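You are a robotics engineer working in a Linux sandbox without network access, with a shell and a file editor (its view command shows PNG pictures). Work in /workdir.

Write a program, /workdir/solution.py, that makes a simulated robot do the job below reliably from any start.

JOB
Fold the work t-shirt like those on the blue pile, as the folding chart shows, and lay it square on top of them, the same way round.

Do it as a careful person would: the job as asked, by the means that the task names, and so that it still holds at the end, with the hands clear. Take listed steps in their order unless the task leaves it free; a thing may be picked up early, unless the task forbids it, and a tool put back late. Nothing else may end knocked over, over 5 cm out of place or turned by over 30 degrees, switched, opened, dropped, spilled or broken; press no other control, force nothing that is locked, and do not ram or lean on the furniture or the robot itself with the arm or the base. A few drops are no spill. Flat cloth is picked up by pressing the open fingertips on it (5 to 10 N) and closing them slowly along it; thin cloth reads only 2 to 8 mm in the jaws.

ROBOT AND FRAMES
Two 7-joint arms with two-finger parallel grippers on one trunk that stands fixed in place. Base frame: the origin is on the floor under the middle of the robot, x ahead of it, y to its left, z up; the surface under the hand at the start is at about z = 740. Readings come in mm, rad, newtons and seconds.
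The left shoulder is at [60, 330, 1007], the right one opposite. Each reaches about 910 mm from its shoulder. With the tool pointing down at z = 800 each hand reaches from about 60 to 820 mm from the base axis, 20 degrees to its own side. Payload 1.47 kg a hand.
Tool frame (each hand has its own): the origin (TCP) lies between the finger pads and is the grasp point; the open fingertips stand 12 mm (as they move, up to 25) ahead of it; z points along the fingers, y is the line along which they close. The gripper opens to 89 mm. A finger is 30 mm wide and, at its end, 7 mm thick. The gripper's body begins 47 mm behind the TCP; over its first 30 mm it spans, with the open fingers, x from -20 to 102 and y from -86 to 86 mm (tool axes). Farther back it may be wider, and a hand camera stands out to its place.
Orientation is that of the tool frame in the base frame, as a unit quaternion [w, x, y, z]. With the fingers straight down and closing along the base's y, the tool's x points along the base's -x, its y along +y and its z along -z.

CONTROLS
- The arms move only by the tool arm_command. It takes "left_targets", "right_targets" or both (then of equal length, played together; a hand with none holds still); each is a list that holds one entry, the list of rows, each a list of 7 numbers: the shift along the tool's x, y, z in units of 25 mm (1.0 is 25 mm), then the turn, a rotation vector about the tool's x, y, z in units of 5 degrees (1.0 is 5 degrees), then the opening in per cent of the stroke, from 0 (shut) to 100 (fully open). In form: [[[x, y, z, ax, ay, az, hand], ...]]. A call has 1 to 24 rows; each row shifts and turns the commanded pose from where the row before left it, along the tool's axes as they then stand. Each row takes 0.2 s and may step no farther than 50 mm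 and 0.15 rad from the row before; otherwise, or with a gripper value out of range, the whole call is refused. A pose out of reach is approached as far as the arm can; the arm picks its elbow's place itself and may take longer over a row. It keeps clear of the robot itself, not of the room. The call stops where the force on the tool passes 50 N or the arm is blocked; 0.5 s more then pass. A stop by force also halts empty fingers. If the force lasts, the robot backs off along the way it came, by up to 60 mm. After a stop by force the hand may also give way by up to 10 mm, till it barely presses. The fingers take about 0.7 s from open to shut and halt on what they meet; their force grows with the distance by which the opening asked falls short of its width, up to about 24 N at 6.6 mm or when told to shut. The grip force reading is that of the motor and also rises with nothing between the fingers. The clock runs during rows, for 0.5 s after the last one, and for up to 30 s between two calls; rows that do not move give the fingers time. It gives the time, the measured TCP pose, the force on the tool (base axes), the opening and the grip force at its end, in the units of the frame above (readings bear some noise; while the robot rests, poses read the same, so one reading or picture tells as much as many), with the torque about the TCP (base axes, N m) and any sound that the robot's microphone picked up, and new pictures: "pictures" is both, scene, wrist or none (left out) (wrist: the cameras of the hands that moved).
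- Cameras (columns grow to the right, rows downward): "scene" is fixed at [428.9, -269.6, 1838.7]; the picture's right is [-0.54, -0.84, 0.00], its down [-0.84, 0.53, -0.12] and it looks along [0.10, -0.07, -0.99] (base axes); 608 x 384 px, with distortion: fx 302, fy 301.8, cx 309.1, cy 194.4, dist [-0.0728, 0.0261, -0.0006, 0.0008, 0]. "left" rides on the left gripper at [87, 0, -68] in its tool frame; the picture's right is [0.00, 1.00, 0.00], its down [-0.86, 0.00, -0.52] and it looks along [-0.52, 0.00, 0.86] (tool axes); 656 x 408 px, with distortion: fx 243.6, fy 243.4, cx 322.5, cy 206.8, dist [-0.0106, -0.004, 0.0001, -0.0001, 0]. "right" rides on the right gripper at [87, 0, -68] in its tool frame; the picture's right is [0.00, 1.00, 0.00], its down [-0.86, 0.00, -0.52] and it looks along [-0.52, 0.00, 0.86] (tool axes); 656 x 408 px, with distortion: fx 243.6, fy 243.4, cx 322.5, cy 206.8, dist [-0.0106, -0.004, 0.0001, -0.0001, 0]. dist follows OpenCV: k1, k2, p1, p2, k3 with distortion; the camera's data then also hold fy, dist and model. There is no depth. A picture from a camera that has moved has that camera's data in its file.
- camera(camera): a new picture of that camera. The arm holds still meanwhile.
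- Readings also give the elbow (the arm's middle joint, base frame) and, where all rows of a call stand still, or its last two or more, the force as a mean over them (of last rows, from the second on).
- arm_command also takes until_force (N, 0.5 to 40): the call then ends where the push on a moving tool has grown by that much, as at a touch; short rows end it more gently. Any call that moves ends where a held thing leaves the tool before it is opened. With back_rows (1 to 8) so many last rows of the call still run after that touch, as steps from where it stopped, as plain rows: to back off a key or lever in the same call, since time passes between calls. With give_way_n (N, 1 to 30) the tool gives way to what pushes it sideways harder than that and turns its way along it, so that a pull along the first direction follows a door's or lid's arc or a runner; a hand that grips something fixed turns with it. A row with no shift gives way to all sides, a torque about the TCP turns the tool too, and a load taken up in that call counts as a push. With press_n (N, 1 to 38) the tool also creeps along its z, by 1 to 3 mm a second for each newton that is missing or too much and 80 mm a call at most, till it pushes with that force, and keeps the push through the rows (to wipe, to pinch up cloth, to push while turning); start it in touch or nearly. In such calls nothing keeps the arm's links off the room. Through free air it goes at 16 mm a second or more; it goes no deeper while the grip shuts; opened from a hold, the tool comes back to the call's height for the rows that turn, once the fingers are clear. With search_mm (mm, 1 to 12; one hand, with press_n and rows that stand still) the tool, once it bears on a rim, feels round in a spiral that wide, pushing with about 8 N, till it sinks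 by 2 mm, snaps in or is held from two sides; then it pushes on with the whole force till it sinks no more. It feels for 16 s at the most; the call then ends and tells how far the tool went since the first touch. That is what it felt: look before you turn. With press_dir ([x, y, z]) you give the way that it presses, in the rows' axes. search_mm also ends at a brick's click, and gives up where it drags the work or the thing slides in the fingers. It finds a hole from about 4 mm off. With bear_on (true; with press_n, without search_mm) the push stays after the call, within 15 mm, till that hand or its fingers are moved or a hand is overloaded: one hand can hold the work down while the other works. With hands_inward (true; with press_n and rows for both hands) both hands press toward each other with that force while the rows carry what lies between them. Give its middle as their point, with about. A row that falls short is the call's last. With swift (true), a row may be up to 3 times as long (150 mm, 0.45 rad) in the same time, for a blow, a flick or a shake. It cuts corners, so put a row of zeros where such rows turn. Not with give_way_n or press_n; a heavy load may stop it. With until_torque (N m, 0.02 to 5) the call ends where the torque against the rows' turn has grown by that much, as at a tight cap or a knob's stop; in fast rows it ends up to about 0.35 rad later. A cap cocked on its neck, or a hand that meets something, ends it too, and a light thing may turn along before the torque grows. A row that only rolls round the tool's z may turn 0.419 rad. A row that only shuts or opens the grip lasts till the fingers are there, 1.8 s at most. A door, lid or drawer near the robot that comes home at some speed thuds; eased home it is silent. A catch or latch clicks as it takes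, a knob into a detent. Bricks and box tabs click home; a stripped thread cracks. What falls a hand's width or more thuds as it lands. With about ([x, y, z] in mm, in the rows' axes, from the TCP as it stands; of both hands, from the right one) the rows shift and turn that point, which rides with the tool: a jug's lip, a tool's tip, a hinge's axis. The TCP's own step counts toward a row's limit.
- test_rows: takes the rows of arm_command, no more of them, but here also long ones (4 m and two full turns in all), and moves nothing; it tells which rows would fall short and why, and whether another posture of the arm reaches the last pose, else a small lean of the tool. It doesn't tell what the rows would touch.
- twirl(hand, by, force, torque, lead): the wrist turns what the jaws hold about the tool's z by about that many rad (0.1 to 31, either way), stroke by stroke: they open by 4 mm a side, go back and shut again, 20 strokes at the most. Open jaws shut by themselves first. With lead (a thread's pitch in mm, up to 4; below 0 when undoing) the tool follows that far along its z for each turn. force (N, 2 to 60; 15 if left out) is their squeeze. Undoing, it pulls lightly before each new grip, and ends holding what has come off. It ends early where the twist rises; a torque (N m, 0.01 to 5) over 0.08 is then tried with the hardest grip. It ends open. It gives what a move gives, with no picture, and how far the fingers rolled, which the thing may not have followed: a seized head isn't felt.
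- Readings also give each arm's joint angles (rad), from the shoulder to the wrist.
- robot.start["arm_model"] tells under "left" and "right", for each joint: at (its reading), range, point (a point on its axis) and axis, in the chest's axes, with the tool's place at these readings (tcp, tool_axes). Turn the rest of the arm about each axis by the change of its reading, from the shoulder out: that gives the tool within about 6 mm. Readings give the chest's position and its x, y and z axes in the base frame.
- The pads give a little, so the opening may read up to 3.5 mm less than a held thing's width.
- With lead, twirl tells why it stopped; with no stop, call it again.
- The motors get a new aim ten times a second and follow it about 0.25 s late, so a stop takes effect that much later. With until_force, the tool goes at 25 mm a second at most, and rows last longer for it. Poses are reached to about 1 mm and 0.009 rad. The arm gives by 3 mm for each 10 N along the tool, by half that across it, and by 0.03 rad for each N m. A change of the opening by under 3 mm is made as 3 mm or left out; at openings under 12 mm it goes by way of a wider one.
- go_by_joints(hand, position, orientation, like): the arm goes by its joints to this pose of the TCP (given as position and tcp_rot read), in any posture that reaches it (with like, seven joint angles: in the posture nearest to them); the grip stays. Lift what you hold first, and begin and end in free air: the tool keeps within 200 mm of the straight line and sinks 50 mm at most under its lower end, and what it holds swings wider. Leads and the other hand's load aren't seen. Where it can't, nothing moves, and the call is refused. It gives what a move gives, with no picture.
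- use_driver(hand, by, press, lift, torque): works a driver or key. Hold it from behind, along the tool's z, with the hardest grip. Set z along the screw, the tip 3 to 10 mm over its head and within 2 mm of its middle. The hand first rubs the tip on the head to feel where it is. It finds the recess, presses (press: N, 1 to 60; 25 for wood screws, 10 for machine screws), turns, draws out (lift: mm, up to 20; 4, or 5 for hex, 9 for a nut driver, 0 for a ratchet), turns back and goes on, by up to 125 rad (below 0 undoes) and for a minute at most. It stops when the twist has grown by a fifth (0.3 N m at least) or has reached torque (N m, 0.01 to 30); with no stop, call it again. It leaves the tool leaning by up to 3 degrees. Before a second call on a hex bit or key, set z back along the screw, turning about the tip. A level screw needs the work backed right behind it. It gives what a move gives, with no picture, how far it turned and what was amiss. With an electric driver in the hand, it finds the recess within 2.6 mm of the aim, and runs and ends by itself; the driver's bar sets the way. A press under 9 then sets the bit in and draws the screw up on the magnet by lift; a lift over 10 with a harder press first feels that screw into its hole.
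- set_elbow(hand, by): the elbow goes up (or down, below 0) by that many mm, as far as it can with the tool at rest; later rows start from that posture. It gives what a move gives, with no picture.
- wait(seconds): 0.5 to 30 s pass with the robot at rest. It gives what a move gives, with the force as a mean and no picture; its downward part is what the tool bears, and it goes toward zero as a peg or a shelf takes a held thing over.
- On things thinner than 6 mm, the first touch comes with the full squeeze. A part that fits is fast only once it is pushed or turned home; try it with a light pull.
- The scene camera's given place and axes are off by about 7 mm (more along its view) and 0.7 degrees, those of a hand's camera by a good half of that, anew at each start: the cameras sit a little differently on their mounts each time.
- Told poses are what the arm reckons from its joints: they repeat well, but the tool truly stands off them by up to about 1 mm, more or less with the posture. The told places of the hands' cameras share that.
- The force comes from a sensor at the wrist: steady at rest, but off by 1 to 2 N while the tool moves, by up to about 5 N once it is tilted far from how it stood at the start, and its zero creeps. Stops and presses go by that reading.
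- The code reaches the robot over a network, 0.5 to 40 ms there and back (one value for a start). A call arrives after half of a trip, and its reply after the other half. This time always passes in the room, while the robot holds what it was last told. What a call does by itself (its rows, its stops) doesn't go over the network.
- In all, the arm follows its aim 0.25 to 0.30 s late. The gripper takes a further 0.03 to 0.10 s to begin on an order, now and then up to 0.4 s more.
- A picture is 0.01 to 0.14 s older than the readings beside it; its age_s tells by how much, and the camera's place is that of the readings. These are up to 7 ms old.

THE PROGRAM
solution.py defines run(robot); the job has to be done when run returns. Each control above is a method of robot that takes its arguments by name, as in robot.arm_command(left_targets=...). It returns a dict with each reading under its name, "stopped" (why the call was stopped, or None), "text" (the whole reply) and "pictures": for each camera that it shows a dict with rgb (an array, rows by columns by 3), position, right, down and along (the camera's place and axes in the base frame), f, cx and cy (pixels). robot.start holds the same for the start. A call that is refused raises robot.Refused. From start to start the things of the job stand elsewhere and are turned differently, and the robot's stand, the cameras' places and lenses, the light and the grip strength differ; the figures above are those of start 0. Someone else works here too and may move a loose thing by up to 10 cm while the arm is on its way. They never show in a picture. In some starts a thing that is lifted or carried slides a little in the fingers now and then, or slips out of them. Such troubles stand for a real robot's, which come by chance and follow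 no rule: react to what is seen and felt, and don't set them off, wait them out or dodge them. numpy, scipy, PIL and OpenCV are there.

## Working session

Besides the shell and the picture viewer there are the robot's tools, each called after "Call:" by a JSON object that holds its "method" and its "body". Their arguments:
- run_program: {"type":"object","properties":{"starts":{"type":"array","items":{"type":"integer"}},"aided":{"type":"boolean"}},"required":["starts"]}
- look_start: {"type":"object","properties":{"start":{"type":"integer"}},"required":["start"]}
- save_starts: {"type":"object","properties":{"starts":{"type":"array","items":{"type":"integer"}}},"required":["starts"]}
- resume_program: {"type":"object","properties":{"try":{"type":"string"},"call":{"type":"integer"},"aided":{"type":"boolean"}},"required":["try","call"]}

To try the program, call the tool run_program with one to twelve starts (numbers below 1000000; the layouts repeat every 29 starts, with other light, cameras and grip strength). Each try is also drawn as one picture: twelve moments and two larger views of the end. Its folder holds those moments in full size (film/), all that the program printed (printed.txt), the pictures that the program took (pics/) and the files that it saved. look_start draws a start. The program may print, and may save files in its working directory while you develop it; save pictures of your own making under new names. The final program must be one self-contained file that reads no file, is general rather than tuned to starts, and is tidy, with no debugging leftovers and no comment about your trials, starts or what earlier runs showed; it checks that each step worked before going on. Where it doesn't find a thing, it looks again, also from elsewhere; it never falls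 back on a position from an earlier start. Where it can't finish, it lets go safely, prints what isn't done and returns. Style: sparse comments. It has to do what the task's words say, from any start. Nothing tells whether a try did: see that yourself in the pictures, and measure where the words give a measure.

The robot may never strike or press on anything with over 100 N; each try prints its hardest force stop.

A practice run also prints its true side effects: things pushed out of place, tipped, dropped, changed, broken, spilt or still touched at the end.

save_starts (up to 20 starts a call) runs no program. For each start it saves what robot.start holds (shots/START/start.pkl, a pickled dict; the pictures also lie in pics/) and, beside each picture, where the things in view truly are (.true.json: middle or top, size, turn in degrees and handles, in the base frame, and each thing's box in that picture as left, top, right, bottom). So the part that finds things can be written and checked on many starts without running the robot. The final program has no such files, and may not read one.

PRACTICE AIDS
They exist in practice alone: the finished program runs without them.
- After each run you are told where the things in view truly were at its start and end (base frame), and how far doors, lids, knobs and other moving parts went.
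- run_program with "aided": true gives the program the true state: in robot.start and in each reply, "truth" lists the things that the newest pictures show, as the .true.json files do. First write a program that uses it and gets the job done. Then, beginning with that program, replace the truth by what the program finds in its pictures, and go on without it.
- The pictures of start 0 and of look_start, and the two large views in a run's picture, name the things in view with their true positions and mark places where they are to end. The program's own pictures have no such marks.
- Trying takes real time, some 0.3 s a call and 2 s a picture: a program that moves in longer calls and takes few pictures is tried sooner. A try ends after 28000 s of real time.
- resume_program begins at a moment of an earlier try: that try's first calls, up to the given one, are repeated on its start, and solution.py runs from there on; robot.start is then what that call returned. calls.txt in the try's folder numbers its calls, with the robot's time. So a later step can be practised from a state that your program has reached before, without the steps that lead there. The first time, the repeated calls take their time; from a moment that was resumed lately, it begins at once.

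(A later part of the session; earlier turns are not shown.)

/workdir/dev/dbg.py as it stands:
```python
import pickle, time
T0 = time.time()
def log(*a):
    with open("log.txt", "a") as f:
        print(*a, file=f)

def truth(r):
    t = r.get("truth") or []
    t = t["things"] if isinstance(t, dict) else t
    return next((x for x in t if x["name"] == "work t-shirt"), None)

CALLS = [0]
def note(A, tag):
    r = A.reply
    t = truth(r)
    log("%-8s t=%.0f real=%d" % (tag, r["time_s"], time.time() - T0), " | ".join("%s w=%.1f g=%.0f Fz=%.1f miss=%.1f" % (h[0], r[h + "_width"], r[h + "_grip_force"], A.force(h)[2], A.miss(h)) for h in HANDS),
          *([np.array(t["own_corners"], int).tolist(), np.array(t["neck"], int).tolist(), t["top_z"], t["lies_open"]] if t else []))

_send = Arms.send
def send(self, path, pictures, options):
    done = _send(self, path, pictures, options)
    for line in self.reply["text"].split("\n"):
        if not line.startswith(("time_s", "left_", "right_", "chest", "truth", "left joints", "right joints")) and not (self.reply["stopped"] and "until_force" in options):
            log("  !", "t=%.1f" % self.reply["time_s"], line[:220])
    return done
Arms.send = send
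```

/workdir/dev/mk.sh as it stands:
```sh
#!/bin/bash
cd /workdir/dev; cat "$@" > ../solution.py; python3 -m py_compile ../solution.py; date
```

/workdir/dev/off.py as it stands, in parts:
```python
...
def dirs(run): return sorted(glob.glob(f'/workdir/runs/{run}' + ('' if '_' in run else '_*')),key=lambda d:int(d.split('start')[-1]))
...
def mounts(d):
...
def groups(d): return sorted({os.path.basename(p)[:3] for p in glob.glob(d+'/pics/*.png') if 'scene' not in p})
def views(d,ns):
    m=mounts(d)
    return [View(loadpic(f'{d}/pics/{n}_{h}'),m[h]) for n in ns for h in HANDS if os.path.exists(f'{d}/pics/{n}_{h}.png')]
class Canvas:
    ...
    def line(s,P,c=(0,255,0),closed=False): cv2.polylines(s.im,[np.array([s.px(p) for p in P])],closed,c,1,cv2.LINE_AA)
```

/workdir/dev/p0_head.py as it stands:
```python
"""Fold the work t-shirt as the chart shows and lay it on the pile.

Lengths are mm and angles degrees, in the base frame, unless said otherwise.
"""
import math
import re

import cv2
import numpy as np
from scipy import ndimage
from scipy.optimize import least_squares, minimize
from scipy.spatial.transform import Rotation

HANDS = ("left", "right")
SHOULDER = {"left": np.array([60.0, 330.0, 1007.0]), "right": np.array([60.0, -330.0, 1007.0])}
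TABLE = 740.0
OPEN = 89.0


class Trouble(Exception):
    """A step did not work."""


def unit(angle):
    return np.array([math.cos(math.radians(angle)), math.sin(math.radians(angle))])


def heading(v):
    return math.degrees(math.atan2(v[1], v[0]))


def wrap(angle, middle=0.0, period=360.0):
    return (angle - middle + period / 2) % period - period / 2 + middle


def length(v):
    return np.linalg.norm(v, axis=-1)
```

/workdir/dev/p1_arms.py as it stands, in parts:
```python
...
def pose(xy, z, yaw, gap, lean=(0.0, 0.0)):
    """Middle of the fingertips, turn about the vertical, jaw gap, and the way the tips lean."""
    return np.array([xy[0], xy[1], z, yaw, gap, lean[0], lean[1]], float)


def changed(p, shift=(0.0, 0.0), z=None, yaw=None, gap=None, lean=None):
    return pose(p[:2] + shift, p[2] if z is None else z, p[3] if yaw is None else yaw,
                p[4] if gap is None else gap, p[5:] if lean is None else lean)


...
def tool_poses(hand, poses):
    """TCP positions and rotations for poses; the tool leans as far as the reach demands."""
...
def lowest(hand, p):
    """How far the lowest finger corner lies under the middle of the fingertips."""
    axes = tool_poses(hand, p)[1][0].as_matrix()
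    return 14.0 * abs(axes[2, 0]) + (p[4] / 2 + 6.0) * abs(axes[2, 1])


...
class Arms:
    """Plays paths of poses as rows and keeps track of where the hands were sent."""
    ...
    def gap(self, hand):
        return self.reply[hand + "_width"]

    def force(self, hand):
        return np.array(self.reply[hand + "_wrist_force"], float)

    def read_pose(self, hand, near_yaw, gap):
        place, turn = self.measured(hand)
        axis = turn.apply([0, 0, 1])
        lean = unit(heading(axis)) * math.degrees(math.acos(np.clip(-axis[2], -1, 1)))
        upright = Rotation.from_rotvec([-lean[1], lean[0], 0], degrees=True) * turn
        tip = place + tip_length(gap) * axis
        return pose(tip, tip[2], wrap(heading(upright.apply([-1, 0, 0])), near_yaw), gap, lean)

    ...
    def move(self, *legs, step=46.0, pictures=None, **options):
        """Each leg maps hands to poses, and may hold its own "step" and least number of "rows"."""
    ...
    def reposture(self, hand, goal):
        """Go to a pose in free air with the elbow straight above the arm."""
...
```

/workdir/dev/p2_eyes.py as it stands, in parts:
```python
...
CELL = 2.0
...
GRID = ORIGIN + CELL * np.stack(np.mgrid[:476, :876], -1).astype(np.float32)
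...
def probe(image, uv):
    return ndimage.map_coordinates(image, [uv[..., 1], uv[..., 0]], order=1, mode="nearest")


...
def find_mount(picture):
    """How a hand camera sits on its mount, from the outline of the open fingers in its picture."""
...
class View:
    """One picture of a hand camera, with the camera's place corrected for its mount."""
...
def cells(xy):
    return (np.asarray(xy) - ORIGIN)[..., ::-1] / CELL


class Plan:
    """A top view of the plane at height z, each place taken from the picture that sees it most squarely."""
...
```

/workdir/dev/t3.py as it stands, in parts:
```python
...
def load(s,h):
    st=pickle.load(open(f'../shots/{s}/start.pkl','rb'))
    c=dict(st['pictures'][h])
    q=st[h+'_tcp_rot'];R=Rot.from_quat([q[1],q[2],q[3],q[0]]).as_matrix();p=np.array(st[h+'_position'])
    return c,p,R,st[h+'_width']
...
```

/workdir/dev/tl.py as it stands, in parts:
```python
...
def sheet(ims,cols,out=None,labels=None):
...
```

View /workdir/v/a.png

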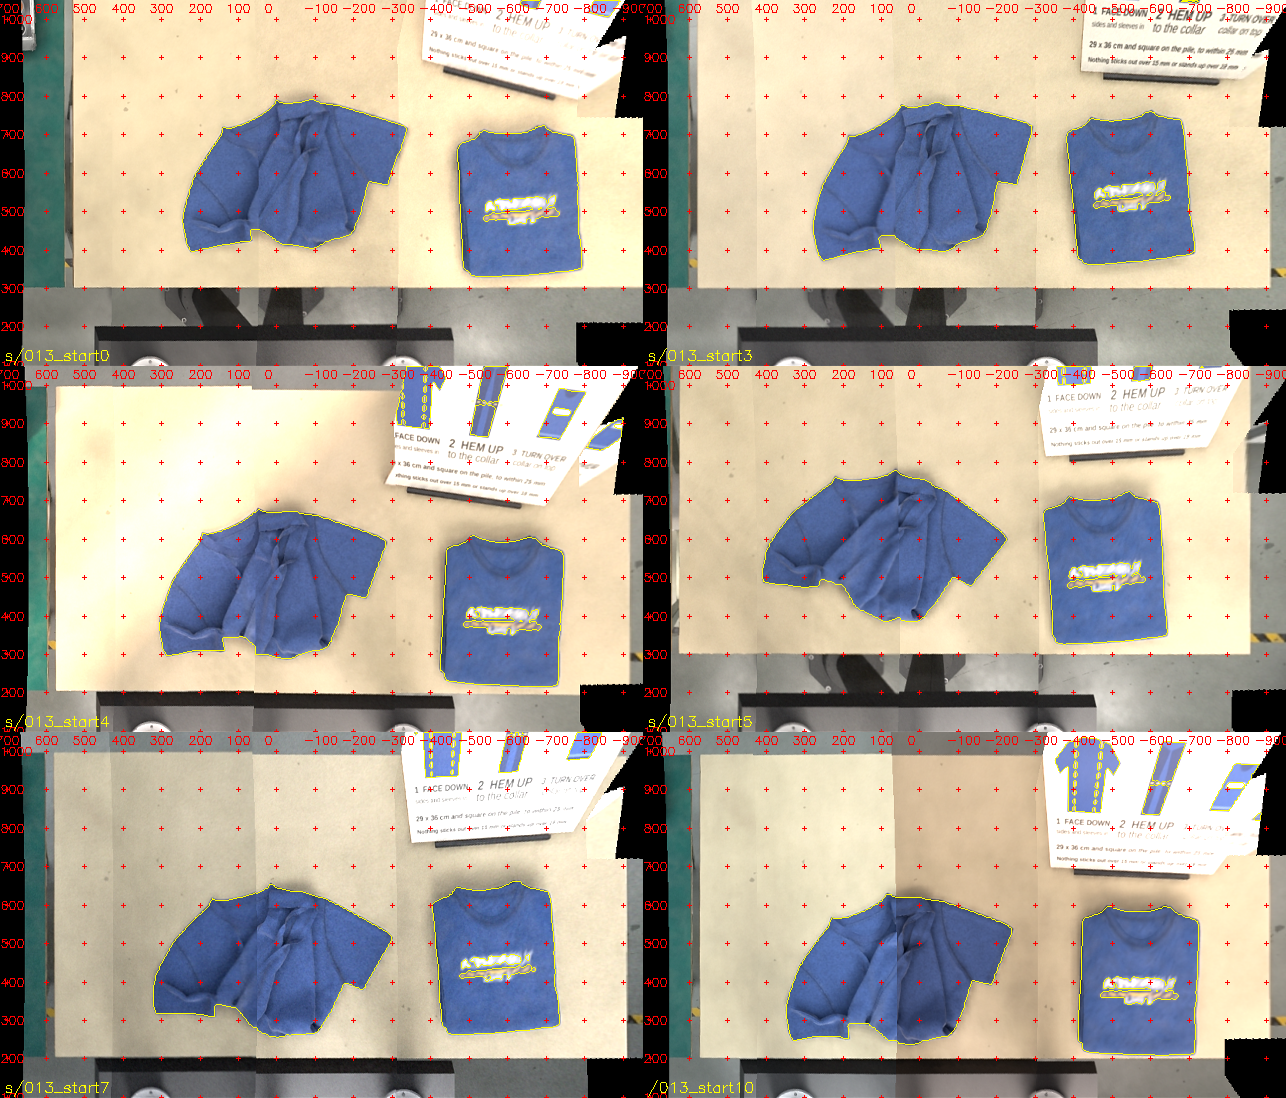

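```bash
cd /workdir/dev; cat > p3_find.py <<'E'
# ---------------------------------------------------------------- finding things

# The flat shirt: across from its middle, and down from the collar's points.
TOP_LINE = np.array([(0, 20), (45, 15), (79, 0), (200, 83), (356, 208)], float)
SEAM = TOP_LINE[3]
PILE_SIZE = np.array([372.0, 286.0])
PILE_TOP = TABLE + 59


class Frame:
    """Garment coordinates: a runs to the left when looking toward the collar, b toward the hem."""

    def __init__(self, origin, angle):
        self.origin, self.angle = np.array(origin, float), angle
        self.up, self.left = unit(angle), unit(angle + 90)

    def at(self, a, b):
        return self.origin + np.multiply.outer(a, self.left) - np.multiply.outer(b, self.up)

    def of(self, xy):
        return np.stack([(xy - self.origin) @ self.left, (self.origin - xy) @ self.up], -1)


def blobs(plan, least=300e2):
    """Cloth regions of at least that area, largest first."""
    labels, count = ndimage.label(plan.cloth)
    masks = [ndimage.binary_fill_holes(labels == k) for k in 1 + np.flatnonzero(
        np.bincount(labels.ravel(), minlength=count + 1)[1:] * CELL ** 2 > least)]
    return sorted(masks, key=np.sum, reverse=True)


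def depth_map(mask):
    """Distance into a region from its outline; negative outside."""
    inside, outside = (cv2.distanceTransform(m.astype(np.uint8), cv2.DIST_L2, 5) for m in (mask, ~mask))
    return CELL * np.where(mask, inside - 0.5, 0.5 - outside)


def outline_along(depth, start, way, span=70.0):
    """Where the region ends, going from start along a unit direction; None if not within span."""
    steps = np.arange(-span, span, 0.5)
    inside = probe(depth, cells(start + steps[:, None] * way)) > 0
    ends = steps[:-1][inside[:-1] & ~inside[1:]]
    return start + way * ends[np.abs(ends).argmin()] if len(ends) else None


def table_edges(plan):
    """The x of the table's near edge and the y of its left edge."""
    red, green, blue = np.moveaxis(cv2.blur(plan.rgb, (3, 3)), -1, 0)
    tan = plan.seen & (red > 1.04 * blue) & (red > 0.95 * green)
    level = np.median(green[tan & (GRID[..., 0] > 350)])
    top = ndimage.binary_opening((plan.seen & (green > 0.72 * level) & (red > 0.95 * green) & (red > blue)) | plan.cloth, iterations=3)
    xs, ys = GRID[:, 0, 0], GRID[0, :, 1]
    across = top[:, (ys > -300) & (ys < 450)].mean(1) > 0.5
    along = top[(xs > 400) & (xs < 800)].mean(0) > 0.5
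    near = xs[(xs < 450) & ~across].max(initial=xs[0])
    left = ys[(ys > 300) & ~along].min(initial=ys[-1])
    return near + CELL / 2, left - CELL / 2


def top_line(reach):
    """Points and outward normals along the shirt's top outline, out to a = +-reach."""
    a = np.arange(-reach, reach + 1.0, 10.0)
    b = np.interp(np.abs(a), *TOP_LINE.T)
    normal = np.c_[np.gradient(b, a), -np.ones_like(a)]
    return np.c_[a, b], normal / length(normal)[:, None]


def find_shoulders(mask):
    """The frame that puts collar, shoulders and sleeve tops on the region's outline, and the share that fits."""
    depth = depth_map(mask)
    points, normal = top_line(330)

    def fit(frame, width):
        off = [probe(depth, cells(frame.at(*(points + s * normal).T))) + s for s in (-12, 12)]
        return np.exp(-0.5 * (off[0] ** 2 + off[1] ** 2) / width ** 2).mean()

    rim = GRID[::3, ::3][np.abs(depth[::3, ::3]) < 3]
    options = []
    for angle in range(0, 360, 4):
        frame = Frame((0, 0), angle)
        origins = rim - frame.at(*TOP_LINE[2])
        off = [probe(depth, cells(origins[:, None] + frame.at(*(points + s * normal)[::2].T))) + s for s in (-12, 12)]
        score = np.exp(-0.5 * (off[0] ** 2 + off[1] ** 2) / 12 ** 2).mean(1)
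        options.append((score.max(), *origins[score.argmax()], angle))
    fits = [minimize(lambda v: -fit(Frame(v[:2], v[2]), 7.0), v[1:], method="Nelder-Mead",
                     options={"initial_simplex": v[1:] + np.r_[np.zeros((1, 3)), np.diag([5, 5, 2])], "xatol": 0.1, "fatol": 1e-3})
            for v in np.array(sorted(options, reverse=True)[:8])]
    best = min(fits, key=lambda f: f.fun)
    return Frame(best.x[:2], wrap(best.x[2])), -best.fun


E
cat > t5.py <<'E'
from off import *
ims=[];labs=[]
for d in dirs('013'):
    vs=views(d,groups(d)[1:]);P=Plan(vs);t0=time.time()
    B=blobs(P); F,s=find_shoulders(B[0]); 
    print(d[-12:],[b.sum()*4/100 for b in B],table_edges(P),F.origin,round(F.angle,1),round(s,2),round(time.time()-t0,2))
    C=Canvas(P,X=(200,850),Y=(-430,450),res=2.0);C.line(F.at(*top_line(350)[0].T))
    ims.append(C.im);labs.append(d[-12:])
sheet(ims,3,'/workdir/v/a.png',labs)
E
python3 t5.py
```

```text
s/013_start0 [np.float64(1616.32), np.float64(1132.4)] (np.float64(305.0), np.float64(529.0)) [756.9  72. ] 27.2 0.7 0.22
s/013_start3 [np.float64(1627.72), np.float64(1123.36)] (np.float64(303.0), np.float64(579.0)) [741.7 117.5] 30.0 0.7 0.22
s/013_start4 [np.float64(1625.12), np.float64(1144.04)] (np.float64(207.0), np.float64(577.0)) [651.8 122.3] 24.8 0.72 0.23
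s/013_start5 [np.float64(1588.32), np.float64(1106.88)] (np.float64(303.0), np.float64(637.0)) [775.1 141.7] 7.5 0.72 0.24
s/013_start7 [np.float64(1630.16), np.float64(1142.48)] (np.float64(207.0), np.float64(579.0)) [641.1  91.7] 15.1 0.72 0.24
/013_start10 [np.float64(1611.48), np.float64(1129.36)] (np.float64(203.0), np.float64(573.0)) [601.6 158. ] 23.6 0.74 0.23
/013_start14 [np.float64(1667.68), np.float64(1153.56)] (np.float64(307.0), np.float64(421.0)) [668.5  46.3] 24.2 0.67 0.22
/013_start16 [np.float64(1625.28), np.float64(1134.16)] (np.float64(203.0), np.float64(529.0)) [658.3  89.7] 26.4 0.71 0.22
/013_start19 [np.float64(1635.12), np.float64(1155.96)] (np.float64(303.0), np.float64(525.0)) [704.8  96.3] 28.9 0.71 0.23
/013_start22 [np.float64(1625.44), np.float64(1166.16)] (np.float64(205.0), np.float64(479.0)) [637.9 -17.4] 19.1 0.74 0.23
/013_start24 [np.float64(1647.52), np.float64(1173.2)] (np.float64(203.0), np.float64(479.0)) [662.3  27.7] 21.0 0.72 0.23
/013_start27 [np.float64(1626.84), np.float64(1154.08)] (np.float64(255.0), np.float64(481.0)) [710.9  26.1] 25.2 0.71 0.15
```

View /workdir/v/a.png

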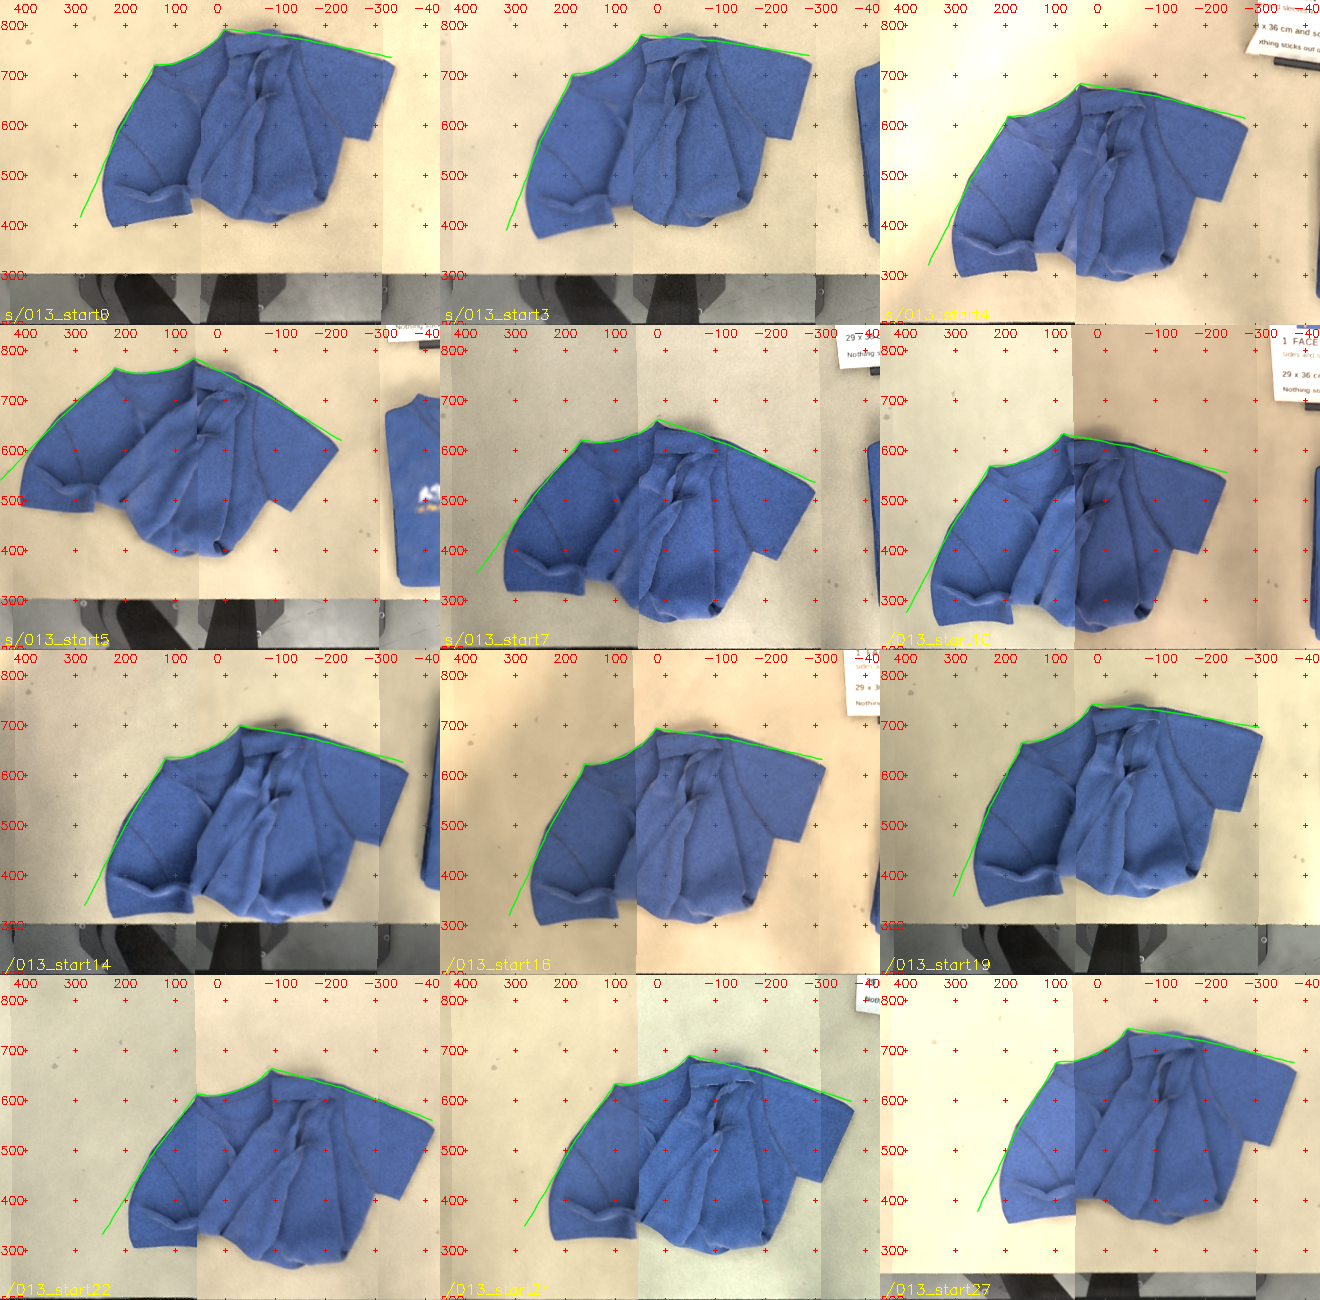

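```bash
cd /workdir/dev; cat > t5.py <<'E'
from off import *
ims=[];labs=[]
for d in dirs('013')[6:]:
    vs=views(d,groups(d)[1:]);P=Plan(vs)
    ims.append(Canvas(P,X=(100,1050),Y=(-950,740),res=2.6).im);labs.append(d[-12:])
sheet(ims,2,'/workdir/v/a.png',labs)
E
python3 t5.py
```

```text
(no output)
```

View /workdir/v/a.png

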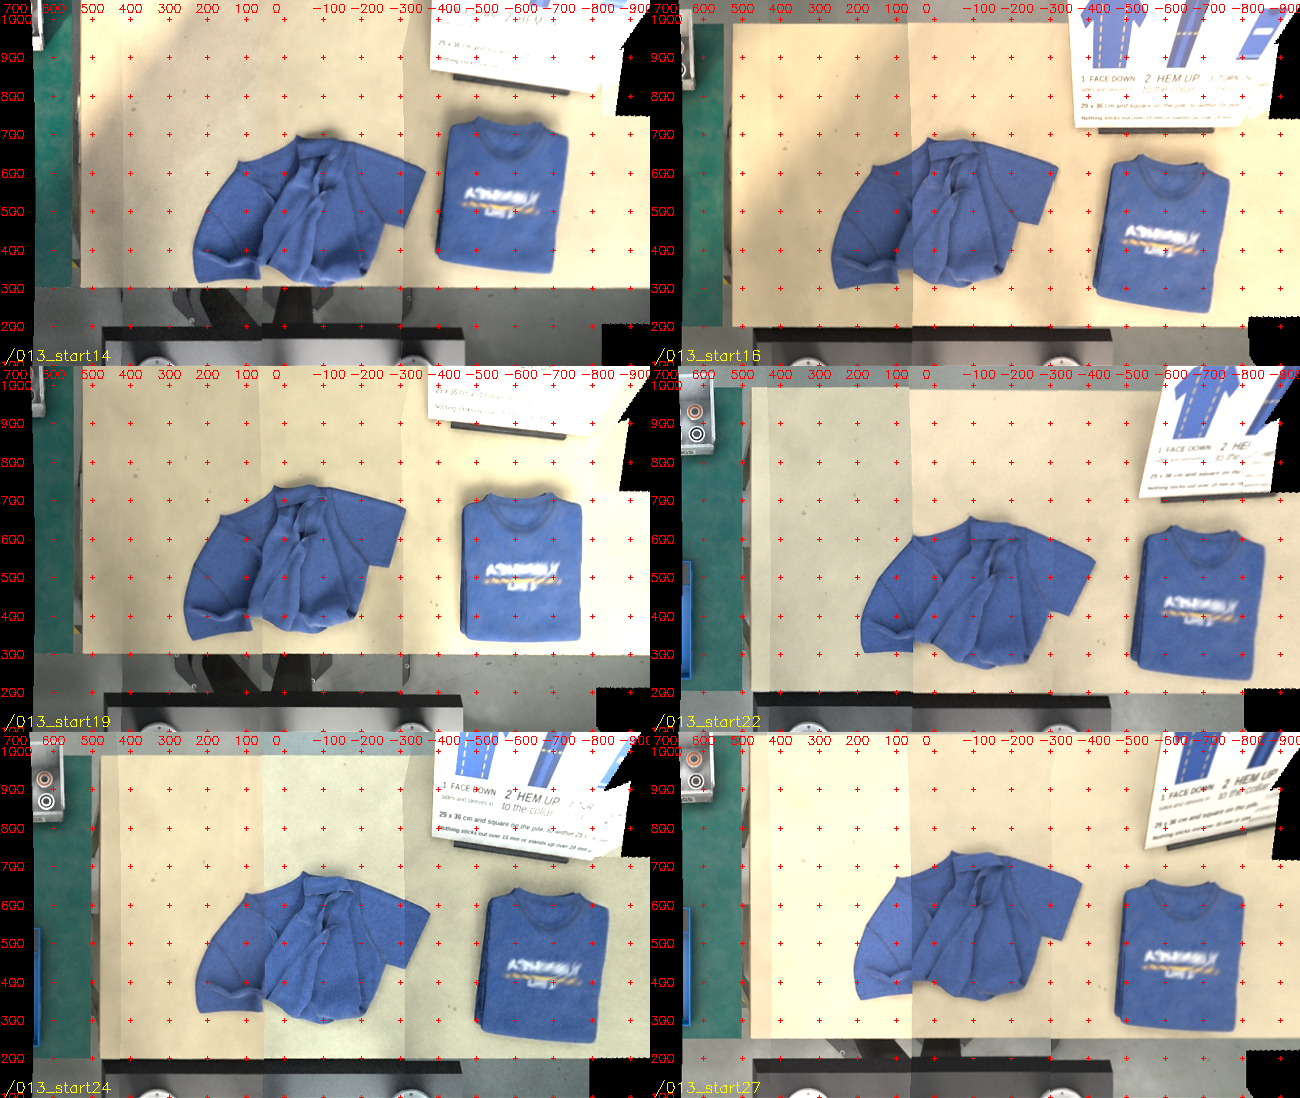

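```bash
cd /workdir/dev; python3 - <<'E'
import re
s=open('p3_find.py').read()
a=s.index('def table_edges'); b=s.index('def top_line')
s=s[:a]+'''def table_edges(plan):
    """The x of the table's near edge and the y of its left edge."""
    red = np.where(plan.seen & ~plan.cloth, np.log(plan.rgb[..., 0] + 10), np.nan)
    xs, ys = GRID[2:-2, 0, 0], GRID[0, 2:-2, 1]
    ahead = np.nan_to_num(red[4:] - red[:-4])[:, (GRID[0, :, 1] > -600) & (GRID[0, :, 1] < 400)].clip(0, 0.4).mean(1)
    aside = np.nan_to_num(red[:, :-4] - red[:, 4:])[(GRID[:, 0, 0] > 350) & (GRID[:, 0, 0] < 850)].clip(0, 0.4).mean(0)
    return xs[(xs < 420) & (ahead > 0.2)].max(initial=xs[0]) - CELL, ys[(ys > 350) & (aside > 0.2)].min(initial=ys[-1]) + CELL


'''+s[b:]
open('p3_find.py','w').write(s)
E
cat > t5.py <<'E'
from off import *
for d in dirs('013'):
    vs=views(d,groups(d)[1:]);P=Plan(vs);print(d[-8:],np.array(table_edges(P)),end='; ')
import pickle
print({round(pickle.load(open(f'../shots/{s}/start.pkl','rb'))['left_position'][0]):s for s in range(29)})
for x in (660,690,720,750):
  for y in range(-100,-320,-5):
    p=pose((x,y),1355,180,0);t,R=tool_poses('left',p);z=R.apply([0,0,1])[0];v=t[0]-247*z-SHOULDER['left']
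    if np.hypot(v@z,length(v-(v@z)*z)-76)>621: print(x,y,np.degrees(np.arccos(-z[2])));break
E
python3 t5.py
cat > p4_hands.py <<'E'
# ---------------------------------------------------------------- handling cloth

class Worker:
    def __init__(self, robot):
        self.arms = Arms(robot)
        self.mounts = {h: find_mount(robot.start["pictures"][h]) for h in HANDS}

    def views(self):
        pictures = self.arms.reply["pictures"]
        for h in HANDS:
            if h in pictures and self.mounts[h] is None and self.arms.gap(h) > OPEN - 1:
                self.mounts[h] = find_mount(pictures[h])
        return [View(pictures[h], np.zeros(6) if self.mounts[h] is None else self.mounts[h]) for h in HANDS if h in pictures]

    def look(self, left, right):
        """Pictures from both hands, high over two places."""
        at = self.arms.at
        goals = {"left": pose(left, 1190, 270, OPEN, (0, 14)), "right": pose(right, 1190, -90, OPEN, (0, 14))}
        self.arms.move({h: changed(at[h], z=max(at[h][2], 880)) for h in HANDS}, goals, {"rows": 2}, pictures="wrist")
        return self.views()

    def pinch(self, grips, force=6.5):
        """Press the open fingertips on the cloth and close them along it; gives the hands that hold cloth."""
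        arms = self.arms
        floor = {h: TABLE + 1.5 + lowest(h, changed(g, z=TABLE)) for h, g in grips.items()}
        arms.move({h: changed(g, z=floor[h] + 70) for h, g in grips.items()},
                  {h: changed(g, z=floor[h] + 25) for h, g in grips.items()} | {"rows": 2})
        free = {h: arms.force(h)[2] for h in grips}
        arms.move({h: changed(g, z=floor[h] + 8) for h, g in grips.items()},
                  {h: changed(g, z=floor[h]) for h, g in grips.items()} | {"rows": 2})
        push = {h: arms.force(h)[2] - free[h] for h in grips}
        log("   touch", {h: (round(push[h], 1), round(arms.read_pose(h, 0, grips[h][4])[2] - floor[h], 1)) for h in grips})
        level = {h: floor[h] + np.clip(0.3 * (push[h] - force), -3.0, 8.0) - lowest(h, arms.at[h]) for h in grips}
        legs = []
        for k, share in enumerate([1, 0.75, 0.5, 0.25, 0, 0, 0]):
            shut = {h: changed(g, z=TABLE, yaw=g[3] + 1.5 * (k % 2), gap=share * g[4]) for h, g in grips.items()}
            legs.append({h: changed(p, z=level[h] + lowest(h, p)) for h, p in shut.items()})
        arms.move(*legs)
        note(arms, "shut")
        return [h for h in grips if arms.gap(h) > 0.7]

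    def release(self, ways, follow=30.0, gap=40.0):
        """Open the hands and draw them off along their ways, then up."""
        at = self.arms.at
        self.arms.move({h: changed(at[h], gap=gap) for h in ways} | {"rows": 2},
                       {h: changed(at[h], follow * w, z=at[h][2] + 5, gap=gap) for h, w in ways.items()} | {"step": 25},
                       {h: changed(at[h], (follow + 10) * w, z=at[h][2] + 90, gap=gap) for h, w in ways.items()})

E
cat > x1.py <<'E'
def start_no(robot):
    return {453: 0}.get(0) or min(STARTS.items(), key=lambda kv: length(np.array(kv[1]) - robot.start["left_position"]))[0]

def first_look(W):
    A = W.arms
    A.move({h: changed(A.at[h], z=1150) for h in HANDS})
    A.reposture("right", pose((480, -560), 1190, -90, OPEN, (0, 14)))
    A.reposture("left", pose((520, 420), 1190, 270, OPEN, (0, 14)))
    views = W.look((520, 420), (480, -560)) + W.look((560, 150), (560, -210))
    plan = Plan(views)
    W.near, W.left = table_edges(plan)
    return plan

def lay(W, plan, wide=200, twist=0, splay=0, settle=6, bite=15):
    A = W.arms
    mask = blobs(plan)[0]
    F, score = find_shoulders(mask)
    depth = depth_map(mask)
    grips = {}
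    for h, s in (("left", 1), ("right", -1)):
        out = F.angle + s * 36
        edge = outline_along(depth, F.at(s * wide, np.interp(wide, *TOP_LINE.T)), unit(out))
        grips[h] = pose(edge - bite * unit(out), 0, wrap(out - s * 18 + s * 90 + 180, s * 180), 45)
    log("grips", F.origin.round(), round(F.angle), score, {h: g.round() for h, g in grips.items()})
    A.move({h: changed(g, z=950) for h, g in grips.items()})
    W.pinch(grips)
    l, r = grips["left"][:2], grips["right"][:2]
    half, a0 = length(l - r) / 2, heading(l - r)
    def both(c, a, z, hf=half - 1, twist=0, splay=0):
        return {h: pose(np.array(c) + s * hf * unit(a), z, a + s * 180 - s * twist, 0, s * splay * unit(a)) for h, s in (("left", 1), ("right", -1))}
    xc = max(490, W.near + 222)
    y0 = 330 - math.sqrt(815 ** 2 - (xc + half - 60) ** 2)
    y1 = max(y0 + 610, min(430, W.left - 60))
    log("lay", xc, y0, y1, half)
    A.move(both((l + r) / 2, a0, 830, half - 4), both((520, 50), 90, 1130), both((500, 30), 60, 1340), both((xc, -40), 30, 1370, twist=twist),
           both((xc, y0 + 40), 0, 1370, twist=twist), both((xc, y0), 0, 1365, twist=twist) | {"step": 15}, {"rows": settle}, pictures="both")
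    note(A, "hang")
    A.move(both((xc, y0 + 15), 0, 1335, twist=twist), both((xc, y1 - 200), 0, 935, twist=twist, splay=splay), both((xc, y1), 0, 756, half, twist=twist, splay=splay), step=40, pictures="both")
    note(A, "laid")
    W.release({h: unit(90) for h in HANDS})
    plan = Plan(W.look((xc, 265), (xc, -95)))
    note(A, "look")
    return plan

def run(robot):
    n = start_no(robot)
    W = Worker(robot)
    plan = first_look(W)
    opt = {4: {}, 0: {}, 10: dict(twist=35), 22: dict(splay=25), 7: dict(wide=235), 16: dict(twist=-35)}[n]
    log(n, opt)
    lay(W, plan, **opt)
E
python3 - <<'E'
import pickle
d={s:pickle.load(open(f'/workdir/shots/{s}/start.pkl','rb'))['left_position'] for s in range(29)}
open('/workdir/dev/dbg.py','a').write(f"STARTS = {d}\n\n")
E
./mk.sh p0_head.py p1_arms.py p2_eyes.py p3_find.py p4_hands.py dbg.py x1.py
```

```text
3_start0 [306. 528.]; 3_start3 [304. 578.]; 3_start4 [202. 574.]; 3_start5 [304. 626.]; 3_start7 [206. 578.]; _start10 [204. 572.]; _start14 [306. 530.]; _start16 [204. 526.]; _start19 [304. 524.]; _start22 [204. 476.]; _start24 [204. 478.]; _start27 [256. 478.]; {453: 0, 476: 1, 440: 2, 427: 26, 491: 4, 546: 5, 426: 6, 432: 7, 373: 8, 433: 9, 430: 10, 443: 11, 498: 12, 446: 23, 452: 14, 485: 15, 378: 16, 447: 17, 460: 22, 377: 19, 457: 20, 385: 21, 462: 24, 448: 25, 390: 27, 521: 28}
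660 -250 97.00000000000003
690 -220 97.0
720 -180 97.00000000000001
750 -140 97.0
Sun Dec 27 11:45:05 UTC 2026
```

```bash
cd /workdir/dev; sed -i 's/wrap(out - s \* 18 + s \* 90 + 180, s \* 180)/wrap(out - s * 18 - 90, s * 180)/' x1.py; ./mk.sh p0_head.py p1_arms.py p2_eyes.py p3_find.py p4_hands.py dbg.py x1.py
```

```text
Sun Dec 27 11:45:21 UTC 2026
```

Call:
{"method": "run_program", "body": {"starts": [4,0,10,22,7,16], "aided": true}}

```text
start 4: the program ran to its end; ended at 54 s after 17 calls; force stops 0; side effects: none; picture: runs/014_start4/film.png
truly, at the start (base frame, mm): work t-shirt middle [469.0, 15.0, 751.0], its own corners (two of the hem, then the upper outer ends) [[619.0, 46.0, 766.0], [362.0, 113.0, 790.0], [615.0, -263.0, 741.0], [319.0, 303.0, 741.0]], the middle of its top edge [636.0, 118.0, 742.0], 47% lying open
truly, at the end (base frame, mm): work t-shirt middle [486.0, 191.0, 746.0], its own corners (two of the hem, then the upper outer ends) [[719.0, -133.0, 748.0], [293.0, -129.0, 742.0], [241.0, 347.0, 741.0], [741.0, 295.0, 755.0]], the middle of its top edge [495.0, 478.0, 742.0], 85% lying open

start 0: the program crashed; ended at 50 s after 15 calls; force stops 0; side effects: ws tee is still touched; picture: runs/014_start0/film.png
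truly, at the start (base frame, mm): work t-shirt middle [579.0, -48.0, 751.0], its own corners (two of the hem, then the upper outer ends) [[728.0, -12.0, 766.0], [469.0, 47.0, 790.0], [733.0, -321.0, 741.0], [420.0, 236.0, 741.0]], the middle of its top edge [742.0, 61.0, 742.0], 47% lying open; folded work t-shirt middle [526.0, -617.0, 789.0], turned -86.0 degrees; folded work t-shirt middle [541.0, -610.0, 769.0], turned -85.0 degrees; folded work t-shirt middle [535.0, -609.0, 749.0], turned -88.0 degrees
truly, at the end (base frame, mm): work t-shirt middle [480.0, 302.0, 749.0], its own corners (two of the hem, then the upper outer ends) [[327.0, 377.0, 742.0], [360.0, 139.0, 754.0], [284.0, 415.0, 673.0], [803.0, 333.0, 741.0]], the middle of its top edge [526.0, 489.0, 746.0], 50% lying open; ball bearing middle [965.0, 670.0, 750.0], turned -92.0 degrees; ball bearing middle [959.0, 728.0, 750.0], turned -83.0 degrees; ball bearing middle [1021.0, 675.0, 750.0], turned -93.0 degrees; spare bearing bin middle [990.0, 730.0, 775.0], turned -88.0 degrees; ball bearing middle [1021.0, 730.0, 750.0], turned -89.0 degrees
Traceback (most recent call last):
  File "solution.py", line 534, in run
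    lay(W, plan, **opt)
    ~~~^^^^^^^^^^^^^^^^
  File "solution.py", line 523, in lay
    W.release({h: unit(90) for h in HANDS})
    ~~~~~~~~~^^^^^^^^^^^^^^^^^^^^^^^^^^^^^^
  File "solution.py", line 451, in release
    self.arms.move({h: changed(at[h], gap=gap) for h in ways} | {"rows": 2},
    ~~~~~~~~~~~~~~^^^^^^^^^^^^^^^^^^^^^^^^^^^^^^^^^^^^^^^^^^^^^^^^^^^^^^^^^^
  File "solution.py", line 149, in move
    raise Trouble("a move was stopped: " + self.reply["stopped"])
<run_path>.Trouble: a move was stopped: stopped in row 2 (right hand): the arm was blocked; the commanded pose is now the measured one

start 10: the program ran to its end; ended at 49 s after 17 calls; force stops 0; side effects: none; picture: runs/014_start10/film.png
truly, at the start (base frame, mm): work t-shirt middle [418.0, 57.0, 751.0], its own corners (two of the hem, then the upper outer ends) [[569.0, 84.0, 766.0], [313.0, 158.0, 790.0], [557.0, -224.0, 741.0], [275.0, 349.0, 741.0]], the middle of its top edge [587.0, 157.0, 742.0], 47% lying open; folded work t-shirt middle [414.0, -558.0, 789.0], turned -92.0 degrees; folded work t-shirt middle [431.0, -559.0, 769.0], turned -90.0 degrees; folding chart middle [761.0, -555.0, 875.0], turned -92.0 degrees; folded work t-shirt middle [425.0, -556.0, 749.0], turned -93.0 degrees
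truly, at the end (base frame, mm): work t-shirt middle [494.0, 192.0, 746.0], its own corners (two of the hem, then the upper outer ends) [[664.0, -110.0, 742.0], [278.0, -137.0, 757.0], [269.0, 317.0, 741.0], [724.0, 288.0, 760.0]], the middle of its top edge [495.0, 485.0, 742.0], 86% lying open

start 22: the program ran to its end; ended at 43 s after 14 calls; force stops 0; side effects: none; picture: runs/014_start22/film.png
truly, at the start (base frame, mm): work t-shirt middle [447.0, -110.0, 751.0], its own corners (two of the hem, then the upper outer ends) [[600.0, -95.0, 766.0], [351.0, -1.0, 790.0], [562.0, -402.0, 741.0], [329.0, 193.0, 741.0]], the middle of its top edge [624.0, -25.0, 742.0], 47% lying open
truly, at the end (base frame, mm): work t-shirt middle [487.0, 167.0, 746.0], its own corners (two of the hem, then the upper outer ends) [[704.0, -132.0, 742.0], [288.0, -156.0, 742.0], [250.0, 309.0, 741.0], [709.0, 317.0, 741.0]], the middle of its top edge [491.0, 462.0, 742.0], 88% lying open

start 7: the program crashed; ended at 44 s after 17 calls; force stops 0; side effects: ws tee is still touched; picture: runs/014_start7/film.png
truly, at the start (base frame, mm): work t-shirt middle [440.0, 14.0, 751.0], its own corners (two of the hem, then the upper outer ends) [[594.0, 18.0, 766.0], [352.0, 128.0, 790.0], [537.0, -285.0, 741.0], [342.0, 323.0, 741.0]], the middle of its top edge [623.0, 87.0, 742.0], 47% lying open; folded work t-shirt middle [469.0, -556.0, 789.0], turned -85.0 degrees; folded work t-shirt middle [484.0, -548.0, 769.0], turned -84.0 degrees; folded work t-shirt middle [478.0, -546.0, 749.0], turned -87.0 degrees
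truly, at the end (base frame, mm): work t-shirt middle [485.0, 156.0, 778.0], its own corners (two of the hem, then the upper outer ends) [[714.0, -106.0, 742.0], [261.0, -123.0, 744.0], [222.0, 326.0, 852.0], [789.0, 345.0, 748.0]], the middle of its top edge [488.0, 276.0, 819.0], 68% lying open; ball bearing middle [922.0, 724.0, 750.0], turned -93.0 degrees
Traceback (most recent call last):
  File "solution.py", line 534, in run
    lay(W, plan, **opt)
    ~~~^^^^^^^^^^^^^^^^
  File "solution.py", line 521, in lay
    A.move(both((xc, y0 + 15), 0, 1335, twist=twist), both((xc, y1 - 200), 0, 935, twist=twist, splay=splay), both((xc, y1), 0, 756, half, twist=twist, splay=splay), step=40, pictures="both")
    ~~~~~~^^^^^^^^^^^^^^^^^^^^^^^^^^^^^^^^^^^^^^^^^^^^^^^^^^^^^^^^^^^^^^^^^^^^^^^^^^^^^^^^^^^^^^^^^^^^^^^^^^^^^^^^^^^^^^^^^^^^^^^^^^^^^^^^^^^^^^^^^^^^^^^^^^^^^^^^^^^^^^^^^^^^^^^^^^^^^^^^^^^^^
  File "solution.py", line 152, in move
    raise Trouble("an arm cannot get where it should")
<run_path>.Trouble: an arm cannot get where it should

start 16: the program ran to its end; ended at 54 s after 17 calls; force stops 0; side effects: none; picture: runs/014_start16/film.png
truly, at the start (base frame, mm): work t-shirt middle [481.0, -22.0, 751.0], its own corners (two of the hem, then the upper outer ends) [[630.0, 11.0, 766.0], [372.0, 74.0, 790.0], [631.0, -298.0, 741.0], [326.0, 263.0, 741.0]], the middle of its top edge [646.0, 84.0, 742.0], 47% lying open; folded work t-shirt middle [453.0, -574.0, 789.0], turned -99.0 degrees
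truly, at the end (base frame, mm): work t-shirt middle [488.0, 188.0, 747.0], its own corners (two of the hem, then the upper outer ends) [[713.0, -143.0, 742.0], [299.0, -131.0, 742.0], [239.0, 326.0, 742.0], [740.0, 327.0, 741.0]], the middle of its top edge [489.0, 475.0, 746.0], 84% lying open
```

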